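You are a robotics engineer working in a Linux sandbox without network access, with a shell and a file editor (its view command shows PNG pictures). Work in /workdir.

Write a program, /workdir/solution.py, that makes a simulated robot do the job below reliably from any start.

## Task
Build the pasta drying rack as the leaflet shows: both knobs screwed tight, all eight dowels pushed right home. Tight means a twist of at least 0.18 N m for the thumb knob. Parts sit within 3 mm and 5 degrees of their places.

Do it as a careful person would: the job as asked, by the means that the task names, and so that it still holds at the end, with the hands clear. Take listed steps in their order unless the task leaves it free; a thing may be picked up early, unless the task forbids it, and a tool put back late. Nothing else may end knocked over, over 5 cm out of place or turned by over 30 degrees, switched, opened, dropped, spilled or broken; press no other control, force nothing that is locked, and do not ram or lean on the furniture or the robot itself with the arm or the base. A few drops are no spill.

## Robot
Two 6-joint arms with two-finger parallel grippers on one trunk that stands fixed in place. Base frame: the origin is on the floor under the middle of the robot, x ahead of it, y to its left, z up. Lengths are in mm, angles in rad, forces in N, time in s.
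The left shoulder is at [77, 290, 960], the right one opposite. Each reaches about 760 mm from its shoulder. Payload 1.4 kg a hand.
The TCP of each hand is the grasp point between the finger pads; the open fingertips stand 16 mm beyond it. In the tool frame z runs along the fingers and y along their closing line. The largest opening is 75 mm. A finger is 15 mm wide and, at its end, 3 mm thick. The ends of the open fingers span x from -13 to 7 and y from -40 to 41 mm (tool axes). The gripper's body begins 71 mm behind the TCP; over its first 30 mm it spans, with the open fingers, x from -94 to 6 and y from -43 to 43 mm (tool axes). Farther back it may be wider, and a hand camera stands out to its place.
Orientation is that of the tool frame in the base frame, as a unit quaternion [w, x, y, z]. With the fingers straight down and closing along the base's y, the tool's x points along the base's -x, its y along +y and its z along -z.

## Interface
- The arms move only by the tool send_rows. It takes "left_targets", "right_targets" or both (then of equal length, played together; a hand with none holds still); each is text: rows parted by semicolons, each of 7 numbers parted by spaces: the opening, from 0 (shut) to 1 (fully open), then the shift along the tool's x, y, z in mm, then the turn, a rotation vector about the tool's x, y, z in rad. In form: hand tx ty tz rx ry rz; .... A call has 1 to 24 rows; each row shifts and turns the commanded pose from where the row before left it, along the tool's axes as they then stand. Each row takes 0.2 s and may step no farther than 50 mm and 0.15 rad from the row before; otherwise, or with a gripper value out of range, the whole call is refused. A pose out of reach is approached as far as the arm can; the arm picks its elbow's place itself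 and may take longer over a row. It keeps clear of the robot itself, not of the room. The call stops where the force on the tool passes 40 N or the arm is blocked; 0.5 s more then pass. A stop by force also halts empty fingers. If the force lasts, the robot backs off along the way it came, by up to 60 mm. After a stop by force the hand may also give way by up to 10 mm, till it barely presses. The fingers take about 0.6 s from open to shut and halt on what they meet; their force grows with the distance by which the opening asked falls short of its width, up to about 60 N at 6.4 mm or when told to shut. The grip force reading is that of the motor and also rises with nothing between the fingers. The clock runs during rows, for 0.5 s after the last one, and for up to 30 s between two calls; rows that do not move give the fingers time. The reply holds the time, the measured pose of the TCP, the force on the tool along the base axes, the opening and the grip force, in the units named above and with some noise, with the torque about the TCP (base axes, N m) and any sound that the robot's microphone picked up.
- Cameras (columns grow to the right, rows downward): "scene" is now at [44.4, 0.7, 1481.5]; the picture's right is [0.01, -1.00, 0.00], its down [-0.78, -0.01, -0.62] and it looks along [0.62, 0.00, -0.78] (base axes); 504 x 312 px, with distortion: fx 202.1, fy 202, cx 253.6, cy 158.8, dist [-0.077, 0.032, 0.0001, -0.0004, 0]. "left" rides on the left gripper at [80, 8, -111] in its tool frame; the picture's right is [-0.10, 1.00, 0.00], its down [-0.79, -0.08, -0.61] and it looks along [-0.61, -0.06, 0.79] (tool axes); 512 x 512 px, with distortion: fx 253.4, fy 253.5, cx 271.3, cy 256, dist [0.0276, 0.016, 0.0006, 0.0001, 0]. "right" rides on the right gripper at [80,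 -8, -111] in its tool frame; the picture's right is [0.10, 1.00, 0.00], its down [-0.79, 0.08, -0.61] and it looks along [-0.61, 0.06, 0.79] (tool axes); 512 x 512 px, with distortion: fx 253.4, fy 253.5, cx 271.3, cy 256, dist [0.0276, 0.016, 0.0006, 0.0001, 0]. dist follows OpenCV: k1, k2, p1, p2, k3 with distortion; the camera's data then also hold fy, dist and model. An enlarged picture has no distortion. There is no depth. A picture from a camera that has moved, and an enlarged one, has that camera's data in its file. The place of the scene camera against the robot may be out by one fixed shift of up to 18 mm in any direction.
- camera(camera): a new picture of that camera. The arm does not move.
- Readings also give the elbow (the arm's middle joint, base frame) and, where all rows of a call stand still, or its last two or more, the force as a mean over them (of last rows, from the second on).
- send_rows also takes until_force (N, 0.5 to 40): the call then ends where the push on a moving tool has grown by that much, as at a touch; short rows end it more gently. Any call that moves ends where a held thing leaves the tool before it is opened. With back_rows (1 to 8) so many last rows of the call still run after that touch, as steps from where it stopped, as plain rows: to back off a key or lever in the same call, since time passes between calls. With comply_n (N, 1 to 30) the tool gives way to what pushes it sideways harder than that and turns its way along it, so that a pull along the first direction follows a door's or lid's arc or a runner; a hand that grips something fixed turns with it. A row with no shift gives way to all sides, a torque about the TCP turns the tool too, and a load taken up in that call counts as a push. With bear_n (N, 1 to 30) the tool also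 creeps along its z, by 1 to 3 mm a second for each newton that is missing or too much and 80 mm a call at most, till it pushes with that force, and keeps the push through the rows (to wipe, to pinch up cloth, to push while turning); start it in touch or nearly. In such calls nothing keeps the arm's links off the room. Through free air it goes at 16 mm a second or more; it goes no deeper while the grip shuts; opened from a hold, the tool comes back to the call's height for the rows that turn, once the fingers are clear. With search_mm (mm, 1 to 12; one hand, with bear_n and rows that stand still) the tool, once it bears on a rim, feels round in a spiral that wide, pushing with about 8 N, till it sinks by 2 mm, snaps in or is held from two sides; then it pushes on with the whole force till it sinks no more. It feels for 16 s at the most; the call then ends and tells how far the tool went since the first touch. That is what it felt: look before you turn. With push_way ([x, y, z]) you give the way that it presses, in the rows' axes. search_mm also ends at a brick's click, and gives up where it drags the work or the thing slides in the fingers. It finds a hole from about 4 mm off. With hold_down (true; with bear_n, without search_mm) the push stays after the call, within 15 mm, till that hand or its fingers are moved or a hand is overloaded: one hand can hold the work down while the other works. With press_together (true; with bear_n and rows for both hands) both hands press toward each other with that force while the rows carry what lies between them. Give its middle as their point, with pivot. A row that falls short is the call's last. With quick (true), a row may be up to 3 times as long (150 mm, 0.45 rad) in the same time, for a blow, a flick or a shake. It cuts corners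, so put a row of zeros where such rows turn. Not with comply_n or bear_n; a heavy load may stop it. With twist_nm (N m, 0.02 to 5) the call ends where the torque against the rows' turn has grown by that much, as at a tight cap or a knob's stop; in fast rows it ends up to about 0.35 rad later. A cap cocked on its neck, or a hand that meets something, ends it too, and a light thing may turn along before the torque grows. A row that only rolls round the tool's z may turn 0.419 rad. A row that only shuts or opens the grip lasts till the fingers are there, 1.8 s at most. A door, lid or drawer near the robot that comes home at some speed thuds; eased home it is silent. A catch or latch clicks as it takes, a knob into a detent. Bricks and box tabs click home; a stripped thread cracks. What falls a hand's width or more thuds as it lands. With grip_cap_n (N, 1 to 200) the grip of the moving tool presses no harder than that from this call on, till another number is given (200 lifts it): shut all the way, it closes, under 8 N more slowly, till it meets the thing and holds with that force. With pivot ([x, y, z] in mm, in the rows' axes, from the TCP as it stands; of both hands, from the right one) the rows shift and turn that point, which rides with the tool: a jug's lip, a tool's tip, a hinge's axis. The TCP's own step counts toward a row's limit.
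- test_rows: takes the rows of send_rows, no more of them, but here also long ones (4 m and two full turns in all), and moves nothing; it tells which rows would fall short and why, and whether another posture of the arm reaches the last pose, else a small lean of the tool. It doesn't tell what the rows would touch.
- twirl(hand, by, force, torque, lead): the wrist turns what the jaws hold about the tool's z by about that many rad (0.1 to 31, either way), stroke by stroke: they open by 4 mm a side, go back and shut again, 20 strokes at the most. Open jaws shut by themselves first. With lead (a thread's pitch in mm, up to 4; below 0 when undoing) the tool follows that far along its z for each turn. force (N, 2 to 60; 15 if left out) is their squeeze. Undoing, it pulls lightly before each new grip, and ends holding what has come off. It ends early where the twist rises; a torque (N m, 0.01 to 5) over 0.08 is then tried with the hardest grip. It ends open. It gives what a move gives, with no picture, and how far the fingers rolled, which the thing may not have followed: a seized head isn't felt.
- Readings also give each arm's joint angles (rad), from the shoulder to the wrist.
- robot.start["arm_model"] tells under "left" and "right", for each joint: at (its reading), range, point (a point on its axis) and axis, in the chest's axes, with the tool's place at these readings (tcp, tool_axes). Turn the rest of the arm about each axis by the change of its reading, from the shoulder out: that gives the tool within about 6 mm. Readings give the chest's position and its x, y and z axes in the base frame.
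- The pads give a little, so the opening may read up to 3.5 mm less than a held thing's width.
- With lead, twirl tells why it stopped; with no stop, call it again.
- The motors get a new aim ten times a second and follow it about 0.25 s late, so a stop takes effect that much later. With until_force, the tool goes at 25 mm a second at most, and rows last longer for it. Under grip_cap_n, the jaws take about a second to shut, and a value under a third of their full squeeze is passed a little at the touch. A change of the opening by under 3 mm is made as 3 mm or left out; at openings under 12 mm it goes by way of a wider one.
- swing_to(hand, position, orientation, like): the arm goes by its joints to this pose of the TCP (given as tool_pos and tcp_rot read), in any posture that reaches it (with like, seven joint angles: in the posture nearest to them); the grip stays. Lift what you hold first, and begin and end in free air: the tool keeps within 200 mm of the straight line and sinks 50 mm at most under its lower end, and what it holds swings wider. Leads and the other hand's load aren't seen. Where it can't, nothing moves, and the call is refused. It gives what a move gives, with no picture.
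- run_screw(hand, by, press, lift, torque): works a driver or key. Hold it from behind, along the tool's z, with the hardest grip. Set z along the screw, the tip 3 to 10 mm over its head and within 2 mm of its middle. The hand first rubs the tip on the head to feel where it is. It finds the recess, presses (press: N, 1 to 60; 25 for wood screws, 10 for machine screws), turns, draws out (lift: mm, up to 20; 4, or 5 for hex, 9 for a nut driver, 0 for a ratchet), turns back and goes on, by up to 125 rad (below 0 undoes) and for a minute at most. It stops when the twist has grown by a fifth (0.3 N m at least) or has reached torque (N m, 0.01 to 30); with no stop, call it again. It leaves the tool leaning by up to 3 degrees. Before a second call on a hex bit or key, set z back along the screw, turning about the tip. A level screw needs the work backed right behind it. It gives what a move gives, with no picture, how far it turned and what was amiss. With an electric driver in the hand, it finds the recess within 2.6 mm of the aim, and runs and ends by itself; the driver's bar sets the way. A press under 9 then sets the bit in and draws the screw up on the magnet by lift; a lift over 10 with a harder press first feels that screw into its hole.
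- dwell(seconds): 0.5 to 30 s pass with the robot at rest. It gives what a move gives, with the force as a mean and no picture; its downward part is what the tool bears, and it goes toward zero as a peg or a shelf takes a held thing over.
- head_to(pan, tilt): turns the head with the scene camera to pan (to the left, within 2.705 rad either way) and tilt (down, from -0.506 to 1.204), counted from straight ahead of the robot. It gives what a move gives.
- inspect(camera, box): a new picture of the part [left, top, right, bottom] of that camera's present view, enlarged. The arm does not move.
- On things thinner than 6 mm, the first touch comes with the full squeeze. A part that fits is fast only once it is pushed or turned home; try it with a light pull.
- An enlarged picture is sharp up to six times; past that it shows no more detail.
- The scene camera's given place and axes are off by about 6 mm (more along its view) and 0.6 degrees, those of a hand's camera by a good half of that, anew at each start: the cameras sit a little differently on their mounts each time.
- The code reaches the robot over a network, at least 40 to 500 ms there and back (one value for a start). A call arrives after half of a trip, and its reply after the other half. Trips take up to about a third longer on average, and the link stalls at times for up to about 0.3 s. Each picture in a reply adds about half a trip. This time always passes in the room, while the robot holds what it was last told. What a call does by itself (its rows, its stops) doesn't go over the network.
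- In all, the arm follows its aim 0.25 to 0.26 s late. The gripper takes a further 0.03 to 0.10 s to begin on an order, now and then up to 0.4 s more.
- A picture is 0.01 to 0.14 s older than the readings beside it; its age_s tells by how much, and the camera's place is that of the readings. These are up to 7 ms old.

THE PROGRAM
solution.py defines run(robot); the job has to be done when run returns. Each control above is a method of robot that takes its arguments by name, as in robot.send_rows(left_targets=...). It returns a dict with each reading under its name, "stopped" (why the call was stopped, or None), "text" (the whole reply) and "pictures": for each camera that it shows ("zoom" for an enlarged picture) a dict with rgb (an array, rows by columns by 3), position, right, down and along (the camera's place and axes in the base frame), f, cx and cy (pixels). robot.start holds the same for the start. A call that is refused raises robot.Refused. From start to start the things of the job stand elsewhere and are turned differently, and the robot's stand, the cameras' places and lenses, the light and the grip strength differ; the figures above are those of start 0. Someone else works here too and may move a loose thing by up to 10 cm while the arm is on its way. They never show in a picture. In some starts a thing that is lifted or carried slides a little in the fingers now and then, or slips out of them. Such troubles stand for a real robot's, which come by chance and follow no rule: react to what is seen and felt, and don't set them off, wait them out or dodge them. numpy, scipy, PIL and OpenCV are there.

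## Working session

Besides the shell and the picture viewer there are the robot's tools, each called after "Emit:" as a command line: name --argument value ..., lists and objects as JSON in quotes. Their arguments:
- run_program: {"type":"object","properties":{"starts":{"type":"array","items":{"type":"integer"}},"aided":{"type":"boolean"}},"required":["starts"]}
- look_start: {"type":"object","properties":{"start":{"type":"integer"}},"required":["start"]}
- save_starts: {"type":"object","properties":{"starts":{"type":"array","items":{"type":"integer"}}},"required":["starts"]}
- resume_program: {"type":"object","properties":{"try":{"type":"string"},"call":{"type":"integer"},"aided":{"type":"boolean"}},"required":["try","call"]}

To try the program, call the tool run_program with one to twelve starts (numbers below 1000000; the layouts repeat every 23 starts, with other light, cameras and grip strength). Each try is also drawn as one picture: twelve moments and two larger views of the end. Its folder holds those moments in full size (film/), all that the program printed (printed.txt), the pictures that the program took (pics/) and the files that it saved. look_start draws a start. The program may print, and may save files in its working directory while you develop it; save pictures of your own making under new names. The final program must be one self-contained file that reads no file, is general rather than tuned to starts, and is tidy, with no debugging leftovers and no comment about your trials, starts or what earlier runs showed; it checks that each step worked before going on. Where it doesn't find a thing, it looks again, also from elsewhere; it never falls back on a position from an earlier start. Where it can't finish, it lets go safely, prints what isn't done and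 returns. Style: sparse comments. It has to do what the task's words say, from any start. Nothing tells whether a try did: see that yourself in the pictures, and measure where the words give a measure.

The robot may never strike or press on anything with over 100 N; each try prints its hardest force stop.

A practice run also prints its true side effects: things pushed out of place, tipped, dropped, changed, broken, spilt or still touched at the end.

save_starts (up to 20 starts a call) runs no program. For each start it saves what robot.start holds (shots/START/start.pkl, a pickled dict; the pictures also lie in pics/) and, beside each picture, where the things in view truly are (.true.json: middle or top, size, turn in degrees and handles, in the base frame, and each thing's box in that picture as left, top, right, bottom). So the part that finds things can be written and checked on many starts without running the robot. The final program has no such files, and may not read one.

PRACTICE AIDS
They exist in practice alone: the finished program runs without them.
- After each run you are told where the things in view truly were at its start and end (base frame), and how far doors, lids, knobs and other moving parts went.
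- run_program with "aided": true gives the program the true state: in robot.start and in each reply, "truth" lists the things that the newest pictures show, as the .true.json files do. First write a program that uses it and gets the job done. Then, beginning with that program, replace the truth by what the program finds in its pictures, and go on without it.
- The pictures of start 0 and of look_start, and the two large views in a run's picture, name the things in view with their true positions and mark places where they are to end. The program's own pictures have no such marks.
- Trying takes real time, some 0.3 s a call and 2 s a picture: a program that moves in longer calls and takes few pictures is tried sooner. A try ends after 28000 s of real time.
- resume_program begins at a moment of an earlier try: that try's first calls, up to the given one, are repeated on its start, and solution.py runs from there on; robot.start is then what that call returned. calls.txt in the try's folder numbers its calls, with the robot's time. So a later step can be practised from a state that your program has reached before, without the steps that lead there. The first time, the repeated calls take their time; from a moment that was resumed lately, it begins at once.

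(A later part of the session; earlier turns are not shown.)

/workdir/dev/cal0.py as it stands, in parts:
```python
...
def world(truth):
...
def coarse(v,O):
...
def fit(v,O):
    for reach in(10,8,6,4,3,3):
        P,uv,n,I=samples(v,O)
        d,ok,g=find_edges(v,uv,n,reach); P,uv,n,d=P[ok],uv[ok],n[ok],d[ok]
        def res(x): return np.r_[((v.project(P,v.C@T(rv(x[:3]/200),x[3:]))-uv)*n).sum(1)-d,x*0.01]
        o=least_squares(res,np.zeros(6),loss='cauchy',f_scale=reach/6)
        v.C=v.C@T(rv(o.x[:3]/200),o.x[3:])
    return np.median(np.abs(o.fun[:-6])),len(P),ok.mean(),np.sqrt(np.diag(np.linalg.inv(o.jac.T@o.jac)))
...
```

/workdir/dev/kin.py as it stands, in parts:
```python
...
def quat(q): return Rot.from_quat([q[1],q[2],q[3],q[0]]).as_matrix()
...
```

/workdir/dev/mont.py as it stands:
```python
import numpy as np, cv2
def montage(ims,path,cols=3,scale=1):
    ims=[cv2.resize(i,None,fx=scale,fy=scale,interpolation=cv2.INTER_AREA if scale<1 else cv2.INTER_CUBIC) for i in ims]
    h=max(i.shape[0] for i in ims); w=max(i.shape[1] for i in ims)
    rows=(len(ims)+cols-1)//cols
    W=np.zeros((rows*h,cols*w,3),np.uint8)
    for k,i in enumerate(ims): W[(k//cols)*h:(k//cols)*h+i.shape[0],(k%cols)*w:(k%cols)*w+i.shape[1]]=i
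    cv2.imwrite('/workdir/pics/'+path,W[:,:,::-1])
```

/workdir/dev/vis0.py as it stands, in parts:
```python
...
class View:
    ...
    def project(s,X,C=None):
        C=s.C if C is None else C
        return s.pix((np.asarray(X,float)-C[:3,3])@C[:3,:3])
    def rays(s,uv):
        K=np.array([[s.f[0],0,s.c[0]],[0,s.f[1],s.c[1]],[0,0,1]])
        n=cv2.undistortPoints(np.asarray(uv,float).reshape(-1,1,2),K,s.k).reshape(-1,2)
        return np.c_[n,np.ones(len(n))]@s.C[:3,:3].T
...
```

Emit:
run_program --starts '[1]' --aided true

```text
start 1: the program ran to its end; ended at 58 s after 57 calls; force stops 0; side effects: pasta post is still touched; picture: runs/008_start1/film.png
truly, at the start (base frame, mm): pasta rack foot middle [526.0, 108.0, 762.0], turned -90.0 degrees; pasta rack post middle [606.0, -22.0, 864.0], turned -90.0 degrees; pasta rack post middle [606.0, -102.0, 864.0], turned -90.0 degrees; pasta rack beam middle [525.0, 263.0, 767.0], turned -90.0 degrees; drying dowel middle [390.0, 408.0, 766.0], turned -180.0 degrees; drying dowel middle [430.0, 408.0, 766.0], turned -180.0 degrees; drying dowel middle [470.0, 408.0, 766.0], turned -180.0 degrees; drying dowel middle [510.0, 408.0, 766.0], turned -180.0 degrees; drying dowel middle [391.0, -192.0, 766.0], turned -180.0 degrees; drying dowel middle [431.0, -192.0, 766.0], turned -180.0 degrees; drying dowel middle [471.0, -192.0, 766.0], turned -180.0 degrees; drying dowel middle [511.0, -192.0, 766.0], turned -180.0 degrees; thumb knob middle [542.0, -51.0, 760.0], turned -103.0 degrees; thumb knob middle [386.0, 14.0, 760.0], turned -91.0 degrees; yellow t-shirt middle [610.0, -447.0, 772.0], its own corners (two of the hem, then the upper outer ends) [[615.0, -526.0,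 741.0], [606.0, -454.0, 741.0], [709.0, -398.0, 741.0], [534.0, -502.0, 741.0]], the middle of its top edge [633.0, -363.0, 745.0], 20% lying open
truly, at the end (base frame, mm): pasta rack foot middle [526.0, 108.0, 762.0], turned -90.0 degrees; pasta rack post middle [477.0, 44.0, 926.0], turned -90.0 degrees; pasta rack post middle [606.0, -102.0, 864.0], turned -90.0 degrees; pasta rack beam middle [525.0, 263.0, 767.0], turned -90.0 degrees; drying dowel middle [390.0, 408.0, 766.0], turned -180.0 degrees; drying dowel middle [430.0, 408.0, 766.0], turned -180.0 degrees; drying dowel middle [391.0, -192.0, 766.0], turned -180.0 degrees; drying dowel middle [431.0, -192.0, 766.0], turned -180.0 degrees; drying dowel middle [471.0, -192.0, 766.0], turned -180.0 degrees; drying dowel middle [511.0, -192.0, 766.0], turned -180.0 degrees; thumb knob middle [542.0, -51.0, 760.0], turned -103.0 degrees; thumb knob middle [386.0, 14.0, 760.0], turned -91.0 degrees; blue work board middle [506.0, 108.0, 754.0], turned -90.0 degrees; pasta rack leaflet middle [806.0, 313.0, 873.0], turned -84.0 degrees
unreachable right [ 520.  -80. 1040.] 542.4287344676138
23.4 52.1
[11.5, 7.8, 1.9]
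```

```bash
cd /workdir/dev; python3 - <<'E'
import pickle
from mont import *
L=pickle.load(open('../runs/008_start1/log.pkl','rb'))
print([(i,p['tag']) for i,p in enumerate(L)])
montage([p['rgb'] for p in L if p['tag'] in('gs0','gs1','gsc1','g3','gc3','g4','tenon_l','held')]+[[p['rgb'] for p in L if p['tag']=='own_closed'][-1]],'m.png')
E
```

```text
[(0, ''), (1, 'g0'), (2, 'gs0'), (3, 'g1'), (4, 'gs1'), (5, 'gc1'), (6, 'gsc1'), (7, 'own_closed'), (8, 'g2'), (9, 'gs2'), (10, 'gc2'), (11, 'gsc2'), (12, 'own_closed'), (13, 'g3'), (14, 'gs3'), (15, 'gc3'), (16, 'gsc3'), (17, 'own_closed'), (18, 'g4'), (19, 'gs4'), (20, 'pre'), (21, 'tenon_s'), (22, 'tenon_l_full'), (23, 'tenon_l'), (24, 'held')]
```

View /workdir/pics/m.png

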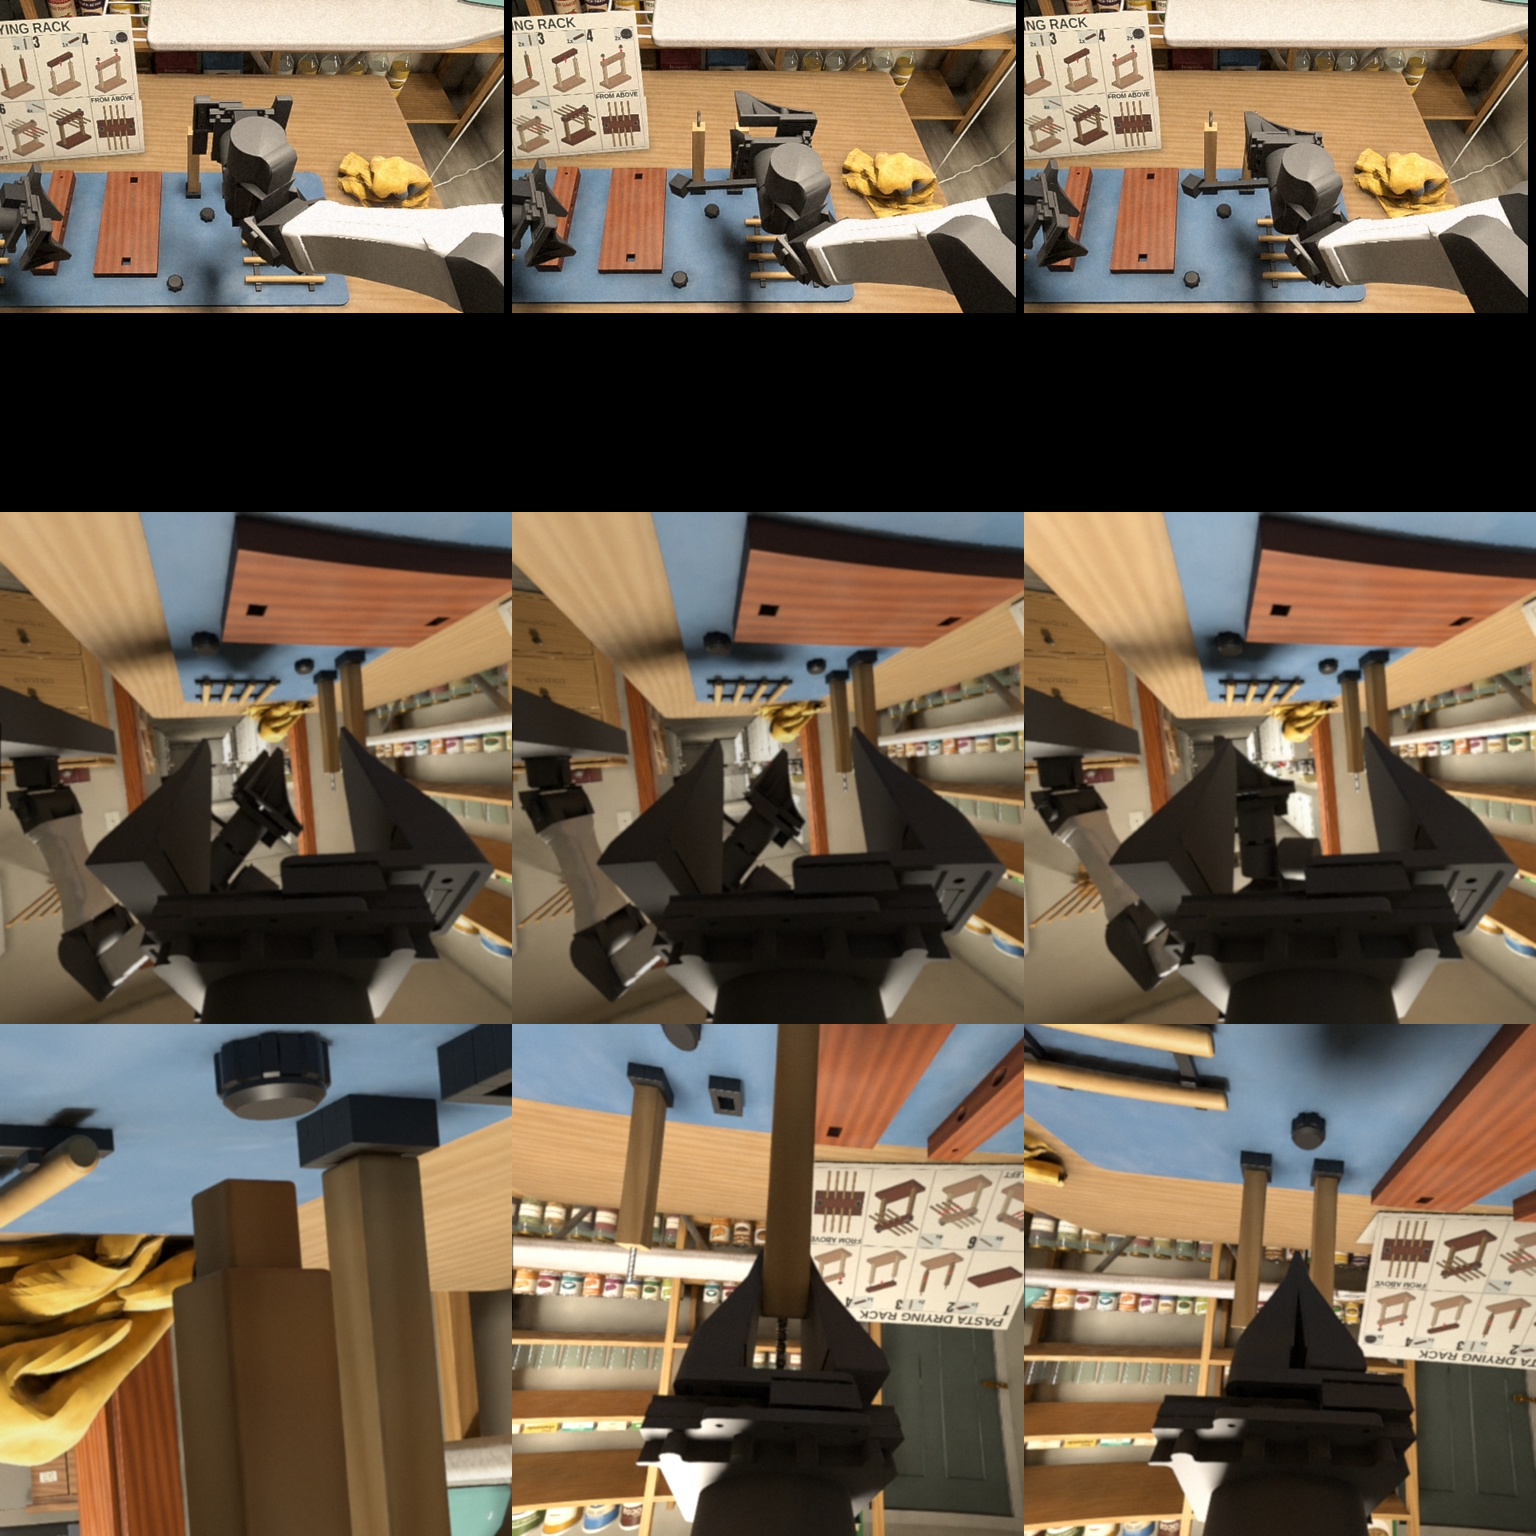

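```bash
cd /workdir/dev; cat > rect.py <<'E'
import pickle
from cal0 import *
def rectify(v,o,a,b,w,h,s,grid=10):
    u,t=np.meshgrid(np.arange(int(w*s))/s-w/2,np.arange(int(h*s))/s-h/2)
    uv=v.project(np.array(o)+u[...,None]*np.array(a)+t[...,None]*np.array(b)).astype(np.float32)
    im=cv2.remap(v.rgb,uv[...,0],uv[...,1],cv2.INTER_CUBIC)
    im=(255*(im/255.)**.7).astype(np.uint8)
    for k in range(-40,41):
        x=int(round((k*grid+w/2)*s)); y=int(round((k*grid+h/2)*s))
        c=(255,0,255) if k==0 else (0,255,0)
        if 0<=x<im.shape[1]: im[::4,x]=c
        if 0<=y<im.shape[0]: im[y,::4]=c
    return im
E
python3 - <<'E'
from rect import *
L=pickle.load(open('../runs/007_start1/log.pkl','rb'))
O=world(L[0]['truth'])
C=pickle.load(open('../runs/006_start1/log.pkl','rb'))
S=[p for p in C if p['cam']=='right' and p['tag']=='cal']
m=np.median([p['rgb'].max(2) for p in S],0)<60; m[:200]=0; m[400:]=1
m=cv2.dilate(m.astype(np.uint8),np.ones((13,13)))>0
def get(i,full):
    f=View(L[full]); f.mask=m; coarse(f,O); print(fit(f,O))
    v=View(L[i]); v.C=f.C@np.linalg.inv(f.given)@v.given
    return v,f
ims=[]
v,f=get(6,5); print(fit(v,O))
ims.append(rectify(v,[525,241,767],[1,0,0],[0,0,-1],260,40,5.8))
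ims.append(rectify(v,[525,263,782],[1,0,0],[0,-1,0],260,50,5.8))
v=View(C[35+9]); v.mask=m[:,::-1]; coarse(v,O); print(fit(v,O))
ims.append(rectify(v,[526,108,772],[1,0,0],[0,-1,0],260,40,5.8))
W=np.vstack(ims)
ims=[]
v,f=get(14,13); ims.append(rectify(v,[606,-22,950],[0,-1,0],[0,0,-1],50,70,6,5))
ims.append(rectify(v,[594,-22,950],[0,-1,0],[0,0,-1],50,70,6,5))
v,f=get(16,15); ims.append(rectify(v,[590,-22,770],[0,-1,0],[0,0,-1],50,70,6,5))
v,f=get(4,3); ims.append(rectify(v,[426,108,772],[0,-1,0],[-1,0,0],50,70,6,5))
v,f=get(2,1); ims.append(rectify(v,[386,14,769],[0,-1,0],[-1,0,0],50,70,6,5))
H=np.hstack(ims); H=np.pad(H,((0,0),(0,W.shape[1]-H.shape[1]),(0,0)))
cv2.imwrite('../pics/m.png',np.vstack([W,H])[:,:,::-1])
E
```

```text
(np.float64(0.1790304129484242), 289, np.float64(1.0), array([0.48, 0.78, 0.29, 1.06, 0.64, 0.44]))
(np.float64(0.13075936551867084), 225, np.float64(0.9698275862068966), array([0.4 , 1.07, 0.29, 2.1 , 0.62, 0.67]))
(np.float64(0.20201787105782826), 535, np.float64(0.9674502712477396), array([0.62, 0.59, 0.35, 1.04, 1.1 , 0.4 ]))
(np.float64(0.21152329808601353), 202, np.float64(1.0), array([1.61, 0.67, 0.47, 0.69, 2.27, 1.47]))
(np.float64(0.41134534448734295), 259, np.float64(0.9522058823529411), array([0.77, 0.78, 0.53, 0.91, 1.25, 0.54]))
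(np.float64(0.1729011022598564), 340, np.float64(0.9855072463768116), array([0.35, 0.37, 0.31, 0.53, 0.47, 0.29]))
(np.float64(0.26453651048170074), 401, np.float64(0.9975124378109452), array([0.44, 0.4 , 0.42, 0.58, 0.7 , 0.44]))
```

View /workdir/pics/m.png

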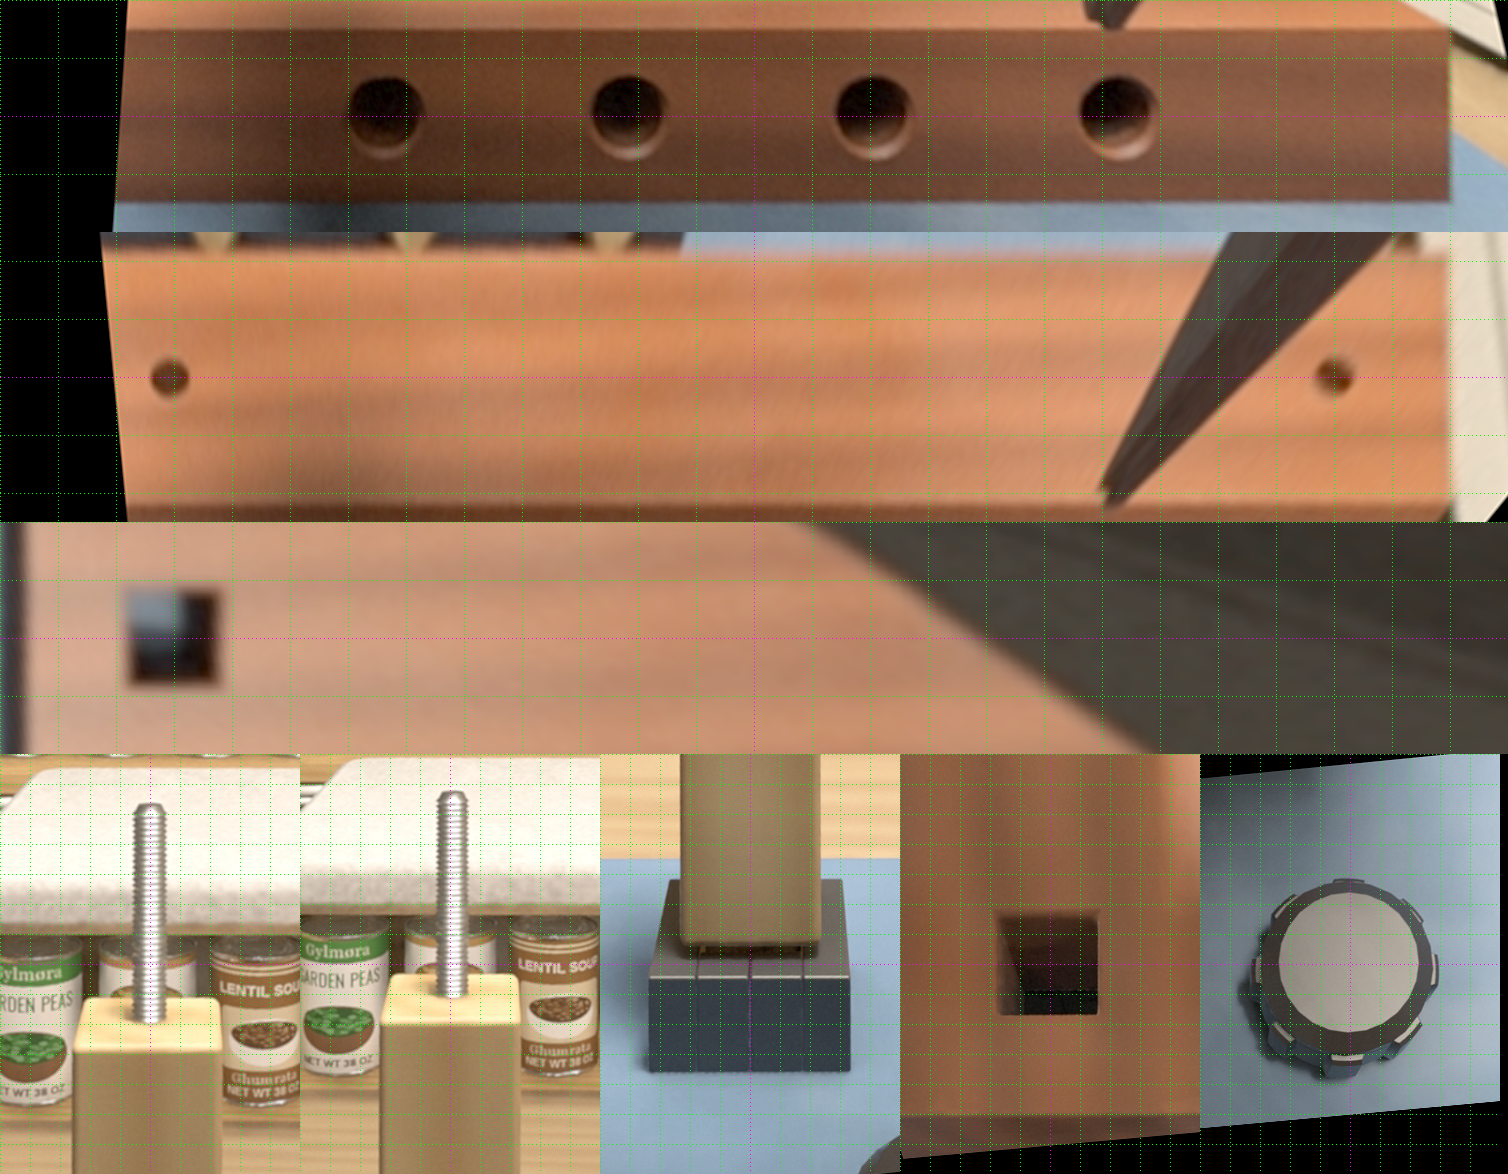

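```bash
cd /workdir
cd dev; python3 - <<'E'
import pickle
from mont import *
L=pickle.load(open('../runs/008_start1/log.pkl','rb'))
C=pickle.load(open('../runs/006_start1/log.pkl','rb'))
S=[p['rgb'] for p in C if p['cam']=='right' and p['tag']=='cal']
a=np.mean(S,0); b=np.mean([p['rgb'] for p in L if p['tag']=='own_closed'],0)
ims=[]
for i in(a,b):
    im=cv2.resize((255*(i/255.)**.5).astype(np.uint8)[200:,:],None,fx=2.5,fy=2.5,interpolation=cv2.INTER_CUBIC)
    for x in range(0,512,50):
        im[::6,int((x+.5)*2.5)]=(0,255,0); cv2.putText(im,str(x),(int(x*2.5),15),0,.5,(0,0,0))
    for y in range(200,512,50):
        im[int((y-200+.5)*2.5),::6]=(0,255,0); cv2.putText(im,str(y),(0,int((y-200)*2.5)),0,.5,(0,0,0))
    ims.append(im[:650])
montage(ims,'m.png',1)
E
```

```text
(no output)
```

View /workdir/pics/m.png

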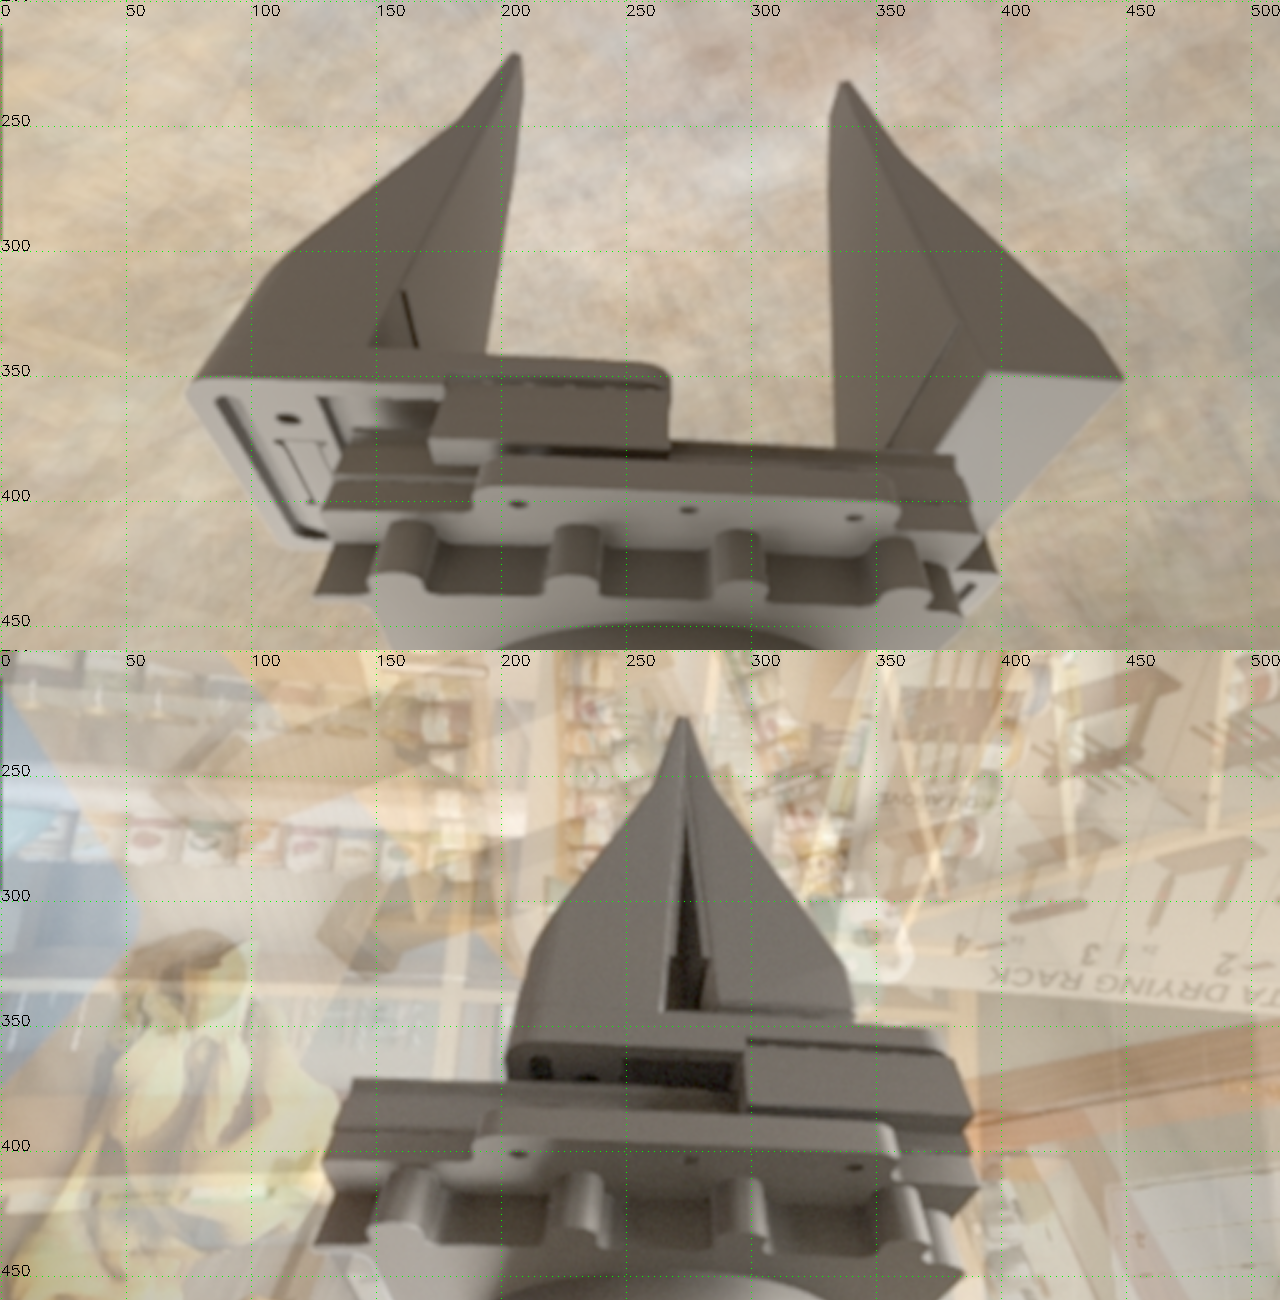

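```bash
cd /workdir/dev; python3 - <<'E'
from rect import *
L=pickle.load(open('../runs/008_start1/log.pkl','rb'))
p=L[7]; v=View(p); X=T(quat(p['state']['right_tcp_rot']),p['state']['right_tool_pos'])
v.C=np.linalg.inv(X)@v.C; print(v.C, p['f'],p['cx'],p['cy'],p['dist'])
def tri(a,b,sg):
    o1=v.C[:3,3]-[0,sg*37.5,0]; o2=v.C[:3,3]; d1,d2=v.rays([a,b])
    t=np.linalg.lstsq(np.c_[d1,-d2],o2-o1,rcond=None)[0]
    return (o1+d1*t[0]+o2+d2*t[1])/2, np.linalg.norm(o1+d1*t[0]-o2-d2*t[1])
for n,a,b,s in [('tip',(205.5,221),(270.5,226.5),-1),('base',(75,352),(202,362),-1),('kink',(107,309),(213,318),-1),('k2',(184,248),(258,255),-1),('inner',(147,338),(265,344),-1),('rack',(267,350),(384,358),-1),('tip',(338,232.5),(273,226.5),1),('base',(449,351),(341,345),1),('kink',(437,333),(337,326),1)]:
    print(n,*tri(a,b,s))
for uv in[(208,235),(205,280),(195,338)]:
    d=v.rays([uv])[0]; o=v.C[:3,3]; print(o+d*(-37.5-o[1])/d[1])
for uv in[(332,247),(331,290),(334,375),(384,328),(355,376),(394,348)]:
    d=v.rays([uv])[0]; o=v.C[:3,3]; print(o+d*(37.5-o[1])/d[1])
st=pickle.load(open('../shots/1/start.pkl','rb')); k=Kin(st,'right')
ims=[]
for i,ax in((6,0),(2,1),(4,0)):
    p=L[i]; v=View(p); q=np.array(p['state']['right_joint angles'])[J]
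    X=k.fk(q+np.radians([-0.5,1.24,-1.25,2.4,0.32,-0.6]))
    f=View(L[0]); O=world(L[0]['truth']); coarse(f,O); fit(f,O); v.C=f.C@np.linalg.inv(f.given)@v.given
    o=X[:3,3]-100*X[:3,2]+(X[:3,0]*-44 if ax else 0)
    ims.append(rectify(v,o,X[:3,ax]*(-1 if ax==0 else -1),-X[:3,2],240,280,2.1,20))
montage(ims,'m.png')
E
```

```text
[[   0.1    -0.79   -0.61   81.03]
 [   1.      0.08    0.06   -8.04]
 [  -0.     -0.61    0.79 -110.9 ]
 [   0.      0.      0.      1.  ]] 253.4 271.3 256.0 [0.03 0.02 0.   0.   0.  ]
tip [ 4.13 -0.82 16.67] 0.05245917998094087
base [  4.71 -22.09 -67.55] 1.5381971379106971
kink [  3.81 -21.97 -50.18] 1.1206228928139574
k2 [ 1.21 -6.93 -7.08] 0.6215622044592133
inner [  7.19  -2.76 -62.65] 0.00734666562171798
rack [  9.15  35.26 -66.11] 0.22436804377822053
tip [ 6.66  0.36 12.47] 0.28447734232583843
base [  7.03  23.1  -60.85] 0.5519576830058908
kink [  6.32  23.61 -52.89] 0.06605257118096552
[ -5.66 -37.5   17.03]
[-28.23 -37.5    1.74]
[-43.06 -37.5  -28.44]
[-4.87 37.5  13.89]
[-22.22  37.5   -5.31]
[-46.02  37.5  -43.49]
[ 12.23  37.5  -56.99]
[-20.94  37.5  -56.68]
[ 12.93  37.5  -64.93]
```

View /workdir/pics/m.png

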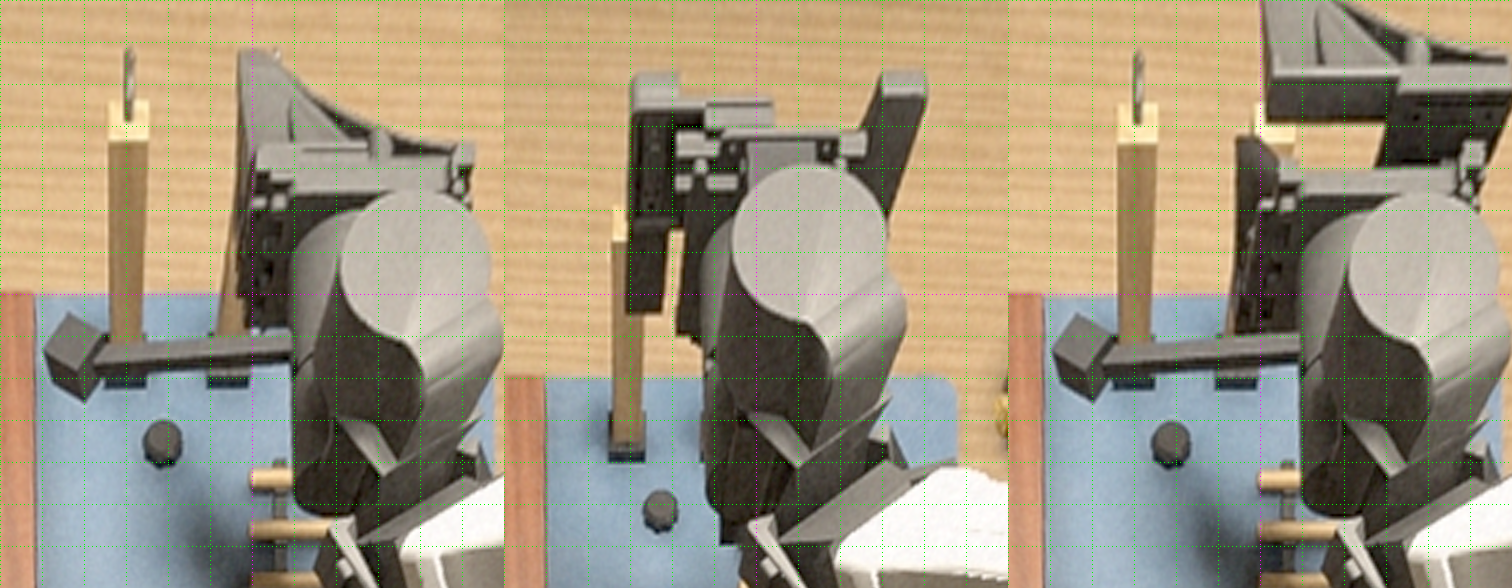

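```bash
cd /workdir/dev
python3 - <<'E'
from cal0 import *
import json
for s in range(0,25,2):
    d=pickle.load(open(f'../shots/{s}/start.pkl','rb')); p=d['pictures']['scene']; v=View(p)
    th=json.load(open(f'../shots/{s}/pics/000_scene.true.json'))['things']
    f=[t for t in th if 'foot' in t['name']][0]; po=[t for t in th if 'post' in t['name']]
    c=np.array(po[0]['centre'])
    def col(P,r=1):
        u=v.project(P).round().astype(int); a=v.img[u[1]-r:u[1]+r+1,u[0]-r:u[0]+r+1].reshape(-1,3); a=np.median(a,0)
        return '%3d %5.2f %5.2f |'%(a[1],np.log(a[0]/a[1]),np.log(a[2]/a[1]))
    print(s,'foot',col(np.array(f['centre'])+[0,0,10],3),'board',col(np.r_[c[:2]+[20,-200],752],2),'table',col(np.r_[c[:2]+[140,-200],740],3),p['f'],p['cx'],p['cy'],p['dist'][:2],p['position'],d['pictures']['left']['f'],d['pictures']['left']['dist'][:2])
E
```

```text
0 foot 119  0.42 -0.21 | board 163 -0.20  0.22 | table 172  0.20 -0.30 | 202.1 253.6 158.8 [-0.08  0.03] [  44.4    0.7 1481.5] 253.4 [0.03 0.02]
2 foot 101  0.61 -0.46 | board 158 -0.08  0.07 | table 166  0.34 -0.49 | 227.3 253.6 158.8 [-0.08  0.03] [  39.7    1.5 1476. ] 253.4 [0.03 0.02]
4 foot 129  0.46 -0.35 | board 185 -0.18  0.15 | table 193  0.22 -0.38 | 204.2 253.6 158.8 [-0.08  0.03] [  42.     2.8 1478.5] 253.4 [0.03 0.02]
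6 foot 112  0.52 -0.34 | board 164 -0.14  0.16 | table 171  0.26 -0.37 | 274.6 253.6 158.8 [-0.08  0.03] [  33.9   31.4 1476.1] 253.4 [0.03 0.02]
8 foot 106  0.49 -0.29 | board  81  0.14 -0.13 | table 255  0.00 -0.02 | 264.9 253.6 158.8 [-0.08  0.03] [  38.5    7.5 1475. ] 253.4 [0.03 0.02]
10 foot 105  0.45 -0.31 | board 154 -0.25  0.18 | table 161  0.20 -0.36 | 274.0 253.6 158.8 [-0.08  0.03] [  42.6   -8.  1479.7] 253.4 [0.03 0.02]
12 foot  74  0.44 -0.30 | board 142 -0.25  0.21 | table 147  0.20 -0.34 | 241.7 253.6 158.8 [-0.08  0.03] [  40.5    3.2 1476.9] 253.4 [0.03 0.02]
14 foot 116  0.50 -0.35 | board 162 -0.17  0.15 | table 171  0.27 -0.38 | 215.5 253.6 158.8 [-0.08  0.03] [  36.3    3.1 1472.4] 253.4 [0.03 0.02]
16 foot 102  0.49 -0.33 | board 150 -0.19  0.17 | table  62  0.09 -0.10 | 221.2 253.6 158.8 [-0.08  0.03] [  42.3   -6.8 1479.2] 253.4 [0.03 0.02]
18 foot 110  0.52 -0.38 | board 162 -0.15  0.14 | table  81  0.22 -0.22 | 262.7 253.6 158.8 [-0.08  0.03] [  35.1  -22.7 1474.4] 253.4 [0.03 0.02]
20 foot 109  0.50 -0.30 | board 160 -0.18  0.20 | table 169  0.25 -0.33 | 235.4 253.6 158.8 [-0.08  0.03] [  43.9   -0.7 1480.7] 253.4 [0.03 0.02]
22 foot 103  0.48 -0.29 | board 162 -0.21  0.18 | table 172  0.24 -0.35 | 216.9 253.6 158.8 [-0.08  0.03] [  33.9  -18.6 1472.3] 253.4 [0.03 0.02]
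24 foot 112  0.47 -0.31 | board 165 -0.22  0.19 | table 172  0.22 -0.35 | 216.8 253.6 158.8 [-0.08  0.03] [  39.5   13.2 1476.8] 253.4 [0.03 0.02]
```

```bash
mkdir -p /workdir/src; cd /workdir/src; cat > a_geometry.py <<'E'
import cv2
import numpy as np
from scipy.spatial import ConvexHull

EX, EY, EZ = np.eye(3)
DEG = np.pi / 180


def unit(v):
    v = np.asarray(v, float)
    return v / np.maximum(np.linalg.norm(v, axis=-1, keepdims=True), 1e-9)


def skew(v):
    return np.array([[0, -v[2], v[1]], [v[2], 0, -v[0]], [-v[1], v[0], 0]], float)


def rot(v):
    return cv2.Rodrigues(np.asarray(v, float).reshape(3, 1))[0]


def rotvec(R):
    w = np.array([R[2, 1] - R[1, 2], R[0, 2] - R[2, 0], R[1, 0] - R[0, 1]]) / 2
    s, c = np.linalg.norm(w), (np.trace(R) - 1) / 2
    if s > 1e-6:
        return w * np.arctan2(s, c) / s
    return w if c > 0 else cv2.Rodrigues(R)[0].ravel()


def from_quaternion(q):
    q = unit(q)
    K = skew(q[1:])
    return np.eye(3) + 2 * q[0] * K + 2 * K @ K


def orthonormal(M):
    u, _, vt = np.linalg.svd(np.asarray(M, float))
    return u @ vt


def pose(R=None, p=(0, 0, 0)):
    X = np.eye(4)
    if R is not None:
        X[:3, :3] = R
    X[:3, 3] = p
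    return X


def shift(*p):
    return pose(None, p[0] if len(p) == 1 else p)


def flat(p, yaw=0.0):
    return pose(rot(EZ * yaw), p)


def turn_about(point, w):
    R = rot(w)
    return pose(R, point - R @ point)


def inv(X):
    return pose(X[:3, :3].T, -X[:3, :3].T @ X[:3, 3])


def apply(X, P):
    return np.asarray(P, float) @ X[:3, :3].T + X[:3, 3]


def adjoint(X):
    """Maps a twist (shift, turn) in the axes of X to one about the origin of the outer frame."""
    A = np.zeros((6, 6))
    A[:3, :3] = A[3:, 3:] = X[:3, :3]
    A[:3, 3:] = skew(X[:3, 3]) @ X[:3, :3]
    return A


def gap(A, B):
    """Shift and turn that lead from pose A to pose B, in the outer axes."""
    return B[:3, 3] - A[:3, 3], rotvec(B[:3, :3] @ A[:3, :3].T)


def between(A, B, t):
    d, w = gap(A, B)
    return pose(rot(w * t) @ A[:3, :3], A[:3, 3] + d * t)


def heading(X):
    return np.arctan2(X[1, 0], X[0, 0])


def wrap(angle, period):
    return (angle + period / 2) % period - period / 2


def lean(X):
    return np.arccos(np.clip(X[2, 2], -1, 1))


def tool_axes(yaw, pitch, roll=0.0):
    """Fingers along the heading yaw and pitch below level; at roll 0 they close level, camera beneath."""
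    return rot(EZ * yaw) @ rot(EY * (pitch + np.pi / 2)) @ rot(EZ * roll)


def corners(lo, hi):
    return np.array([[x, y, z] for x in (lo[0], hi[0]) for y in (lo[1], hi[1]) for z in (lo[2], hi[2])], float)


def planes_of(points):
    return np.unique(ConvexHull(points).equations.round(5), axis=0)


def box_planes(lo, hi):
    return np.vstack([np.c_[np.eye(3), -np.asarray(hi, float)], np.c_[-np.eye(3), np.asarray(lo, float)]])


def behind(P, eye, planes, grow):
    """Which points the convex solid, grown by so much, hides from the eye."""
    at_p = P @ planes[:, :3].T + planes[:, 3] - grow
    rate = (planes[:, :3] @ eye + planes[:, 3] - grow) - at_p
    t = -at_p / np.where(np.abs(rate) < 1e-9, 1e-9, rate)
    enter = np.where(rate < 0, t, 0).max(1)
    leave = np.where(rate >= 0, t, 1).min(1)
    return leave > np.maximum(enter, 0)


def box_distance(P, X, lo, hi):
    """Signed distance of points from a box that stands at pose X."""
    p = (P - X[:3, 3]) @ X[:3, :3]
    d = np.maximum(lo - p, p - hi)
    return np.linalg.norm(np.maximum(d, 0), axis=-1) + np.minimum(d.max(-1), 0)
E
cat > b_shapes.py <<'E'
from a_geometry import *

# Sizes of the kit in mm.
BOARD = np.array([320.0, 840.0, 12.0])
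FOOT = np.array([250.0, 120.0, 20.0])
BEAM = np.array([240.0, 44.0, 30.0])
POST_SPAN = 100.0
SOCKET = 16.4
TENON, POST_TOP, STUD_TOP = 18.0, 188.0, 224.0
HOLES = (63.0, 21.0, -21.0, -63.0)
DOWEL_R, DOWEL_HALF, DOWEL_REST = 6.0, 75.0, 14.0
KNOB_R, KNOB_H = 16.0, 17.0


class Edges:
    """Collects outline samples: place, direction, way into the surface, and the model's own doubt."""

    def __init__(self, eye, step):
        self.eye, self.step, self.rows = eye, step, []

    def add(self, P, along, inward, doubt):
        row = np.zeros((len(P), 10))
        row[:, :3], row[:, 3:6], row[:, 6:9], row[:, 9] = P, along, inward, doubt
        self.rows.append(row)

    def points(self, a, b):
        n = int(np.clip(np.linalg.norm(b - a) / self.step, 2, 400))
        return a + (b - a) * ((np.arange(n) + 0.5) / n)[:, None]

    def line(self, a, b, inward, doubt=0.1):
        a, b = np.asarray(a, float), np.asarray(b, float)
        self.add(self.points(a, b), unit(b - a), inward, doubt)

    def box(self, lo, hi, round_r=0.0, keep=lambda axis, middle: True, doubt=0.1):
        ends, E = np.array([lo, hi], float), np.eye(3)
        for axis in range(3):
            i, j = (axis + 1) % 3, (axis + 2) % 3
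            for si in (0, 1):
                for sj in (0, 1):
                    a, b = ends.copy()
                    a[i] = b[i] = ends[si, i]
                    a[j] = b[j] = ends[sj, j]
                    ni, nj = E[i] * (2 * si - 1), E[j] * (2 * sj - 1)
                    sight = self.eye - a
                    sees_i, sees_j = sight @ ni > 0, sight @ nj > 0
                    if not (sees_i or sees_j) or not keep(axis, (a + b) / 2):
                        continue
                    if sees_i and sees_j:
                        out, extra = unit(ni + nj), round_r * 0.4
                    else:
                        out, extra = unit(np.cross(E[axis], sight)), 0.0
                        out = out * np.sign(out @ (ni + nj))
                    inset = (out - ni - nj) * round_r
                    self.line(a + inset, b + inset, -out if sees_i != sees_j else nj - ni, doubt + extra)

    def ring(self, centre, normal, radius, hole=False, doubt=0.1):
        """The rim of a round face, or of a hole in a face; from behind, a face shows only its near half."""
        centre, normal = np.asarray(centre, float), np.asarray(normal, float)
        facing = (self.eye - centre) @ normal > 0
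        if hole and not facing:
            return
        u = unit(np.cross(normal, [0.3, 0.5, 0.8]))
        n = int(np.clip(2 * np.pi * radius / self.step, 8, 120))
        t = np.arange(n)[:, None] * 2 * np.pi / n
        out = u * np.cos(t) + np.cross(normal, u) * np.sin(t)
        if not facing:
            out = out[out @ unit(self.eye - centre) > 0.25]
        inward = out if hole else -out if facing else -normal
        self.add(centre + out * radius, np.cross(normal, out), inward, doubt)

    def rod(self, a, b, radius, doubt=0.1):
        a, b = np.asarray(a, float), np.asarray(b, float)
        axis = unit(b - a)
        sight = self.eye - a
        sight = sight - axis * (sight @ axis)
        c = min(radius / max(np.linalg.norm(sight), 1e-6), 1.0)
        for side in (-1, 1):
            out = unit(sight) * c + side * np.cross(axis, unit(sight)) * np.sqrt(1 - c * c)
            self.line(a + out * radius, b + out * radius, -out, doubt)


class Shape:
    """Boxes serve for clearance, solids for hiding, outline() for fitting to pictures."""
    colour, boxes, solids = None, (), ()

    def __init__(self):
        self.boxes = [(np.array(lo, float), np.array(hi, float)) for lo, hi in self.boxes]
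        self.solids = self.solids or [box_planes(lo, hi) for lo, hi in self.boxes]
        self.corners = np.vstack([corners(lo, hi) for lo, hi in self.boxes])

    def outline(self, e):
        pass

    def balls(self):
        found = []
        for lo, hi in self.boxes:
            cell = np.clip(np.min(hi - lo), 8, 16)
            count = np.ceil((hi - lo) / cell - 0.01).astype(int)
            size = (hi - lo) / count
            grid = np.stack(np.meshgrid(*map(np.arange, count), indexing="ij"), -1).reshape(-1, 3)
            found.append(np.c_[lo + (grid + 0.5) * size, np.full(len(grid), size.max() * 0.55)])
        return np.vstack(found)


def prism(axis, start, end, radius):
    t = np.arange(12) * np.pi / 6
    planes = np.zeros((14, 4))
    planes[:12, (axis + 1) % 3], planes[:12, (axis + 2) % 3], planes[:12, 3] = np.cos(t), np.sin(t), -radius * 0.96
    planes[12:, axis], planes[12:, 3] = (1, -1), (-end, start)
    return planes


class Board(Shape):
    """Origin in the middle of its top; x points away from the robot."""
    colour = "blue"
    boxes = [(-BOARD * [0.5, 0.5, 1], BOARD * [0.5, 0.5, 0])]

    def outline(self, e):
        for s in (-1, 1):
            x, y = s * BOARD[0] / 2, s * BOARD[1] / 2
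            e.line([x, 40 - BOARD[1] / 2, 0], [x, BOARD[1] / 2 - 40, 0], -s * EX, 0.8)
            e.line([40 - BOARD[0] / 2, y, 0], [BOARD[0] / 2 - 40, y, 0], -s * EY, 0.8)


class Foot(Shape):
    """Origin in its middle; x runs along it."""
    colour = "red"
    boxes = [(-FOOT / 2, FOOT / 2)]

    def outline(self, e):
        e.box(-FOOT / 2, FOOT / 2)
        if e.eye[2] > FOOT[2] / 2:
            for x in (-POST_SPAN, POST_SPAN):
                for out in (EX, -EX, EY, -EY):
                    middle = np.array([x, 0, FOOT[2] / 2]) + out * SOCKET / 2
                    half = np.cross(EZ, out) * SOCKET * 0.42
                    e.line(middle - half, middle + half, out)


class Beam(Shape):
    """Origin in its middle; x runs along it, z along the studs' holes."""
    colour = "red"
    boxes = [(-BEAM / 2, BEAM / 2)]

    def outline(self, e):
        e.box(-BEAM / 2, BEAM / 2)
        for s in (-1, 1):
            for x in HOLES:
                e.ring([x, s * BEAM[1] / 2, 0], s * EY, 7.0, hole=True, doubt=0.45)
            for x in (-POST_SPAN, POST_SPAN):
                e.ring([x, 0, s * BEAM[2] / 2], s * EZ, 3.3, hole=True)


class Post(Shape):
    """Origin at the tenon's end; z runs up to the stud."""
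    colour = "wood"
    boxes = [((-8, -8, 0), (8, 8, TENON)), ((-12, -12, TENON), (12, 12, POST_TOP)),
             ((-3, -3, POST_TOP), (3, 3, STUD_TOP))]
    solids = [box_planes((-7.6, -7.6, 0.3), (7.6, 7.6, TENON)),
              box_planes((-11.4, -11.4, TENON + 0.6), (11.4, 11.4, POST_TOP - 0.6)), prism(2, POST_TOP, STUD_TOP - 1, 2.6)]

    def outline(self, e):
        e.box(*self.boxes[0], 0.8, lambda axis, middle: middle[2] < TENON - 1)
        e.box(*self.boxes[1], 1.5)
        e.rod(EZ * (POST_TOP + 2), EZ * (STUD_TOP - 1.5), 2.8, 0.25)


class Dowel(Shape):
    """Origin in its middle; x runs along it."""
    colour = "wood"
    boxes = [((-DOWEL_HALF, -DOWEL_R, -DOWEL_R), (DOWEL_HALF, DOWEL_R, DOWEL_R))]
    solids = [prism(0, 0.6 - DOWEL_HALF, DOWEL_HALF - 0.6, DOWEL_R - 0.2)]

    def outline(self, e):
        e.rod(EX * (2 - DOWEL_HALF), EX * (DOWEL_HALF - 2), DOWEL_R)
        for s in (-1, 1):
            e.ring(s * EX * (DOWEL_HALF - 0.6), s * EX, DOWEL_R - 0.3, doubt=0.3)


class Knob(Shape):
    """Origin in the middle of its underside."""
    colour = "dark"
    boxes = [((-15, -15, 0), (15, 15, KNOB_H))]
    solids = [prism(2, 0.3, 13, 14.3), prism(2, 13, KNOB_H - 0.3, 11.4)]

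    def outline(self, e):
        e.ring(EZ * KNOB_H, EZ, 11.6, doubt=0.3)
        e.ring(EZ * 13.5, EZ, 14.6, doubt=0.4)
        e.ring(EZ * 0, -EZ, 15.2, doubt=0.6)
        e.rod(EZ * 1, EZ * 12, 15.4, 0.6)


class Holder(Shape):
    boxes = [((-16.5, -16.5, 0), (16.5, 16.5, 16))]


class Rest(Shape):
    boxes = [((-57, -22, 0), (-47, 22, 12)), ((47, -22, 0), (57, 22, 12))]
E
cat > c_picture.py <<'E'
from b_shapes import *

BOARD_HUE = np.array([-0.19, 0.18])


def soft(x):
    return 1 / (1 + np.exp(-np.clip(x, -20, 20)))


def hues(rgb, cast=(0.0, 0.0)):
    log = np.log(rgb + 5)
    return log[..., 0] - log[..., 1] - cast[0], log[..., 2] - log[..., 1] - cast[1]


def likeness(rgb, colour, cast):
    """How well pixels suit a material, from 0 to 1."""
    u, v = hues(rgb, cast)
    if colour == "blue":
        return soft((v - u - 0.16) / 0.04)
    if colour == "red":
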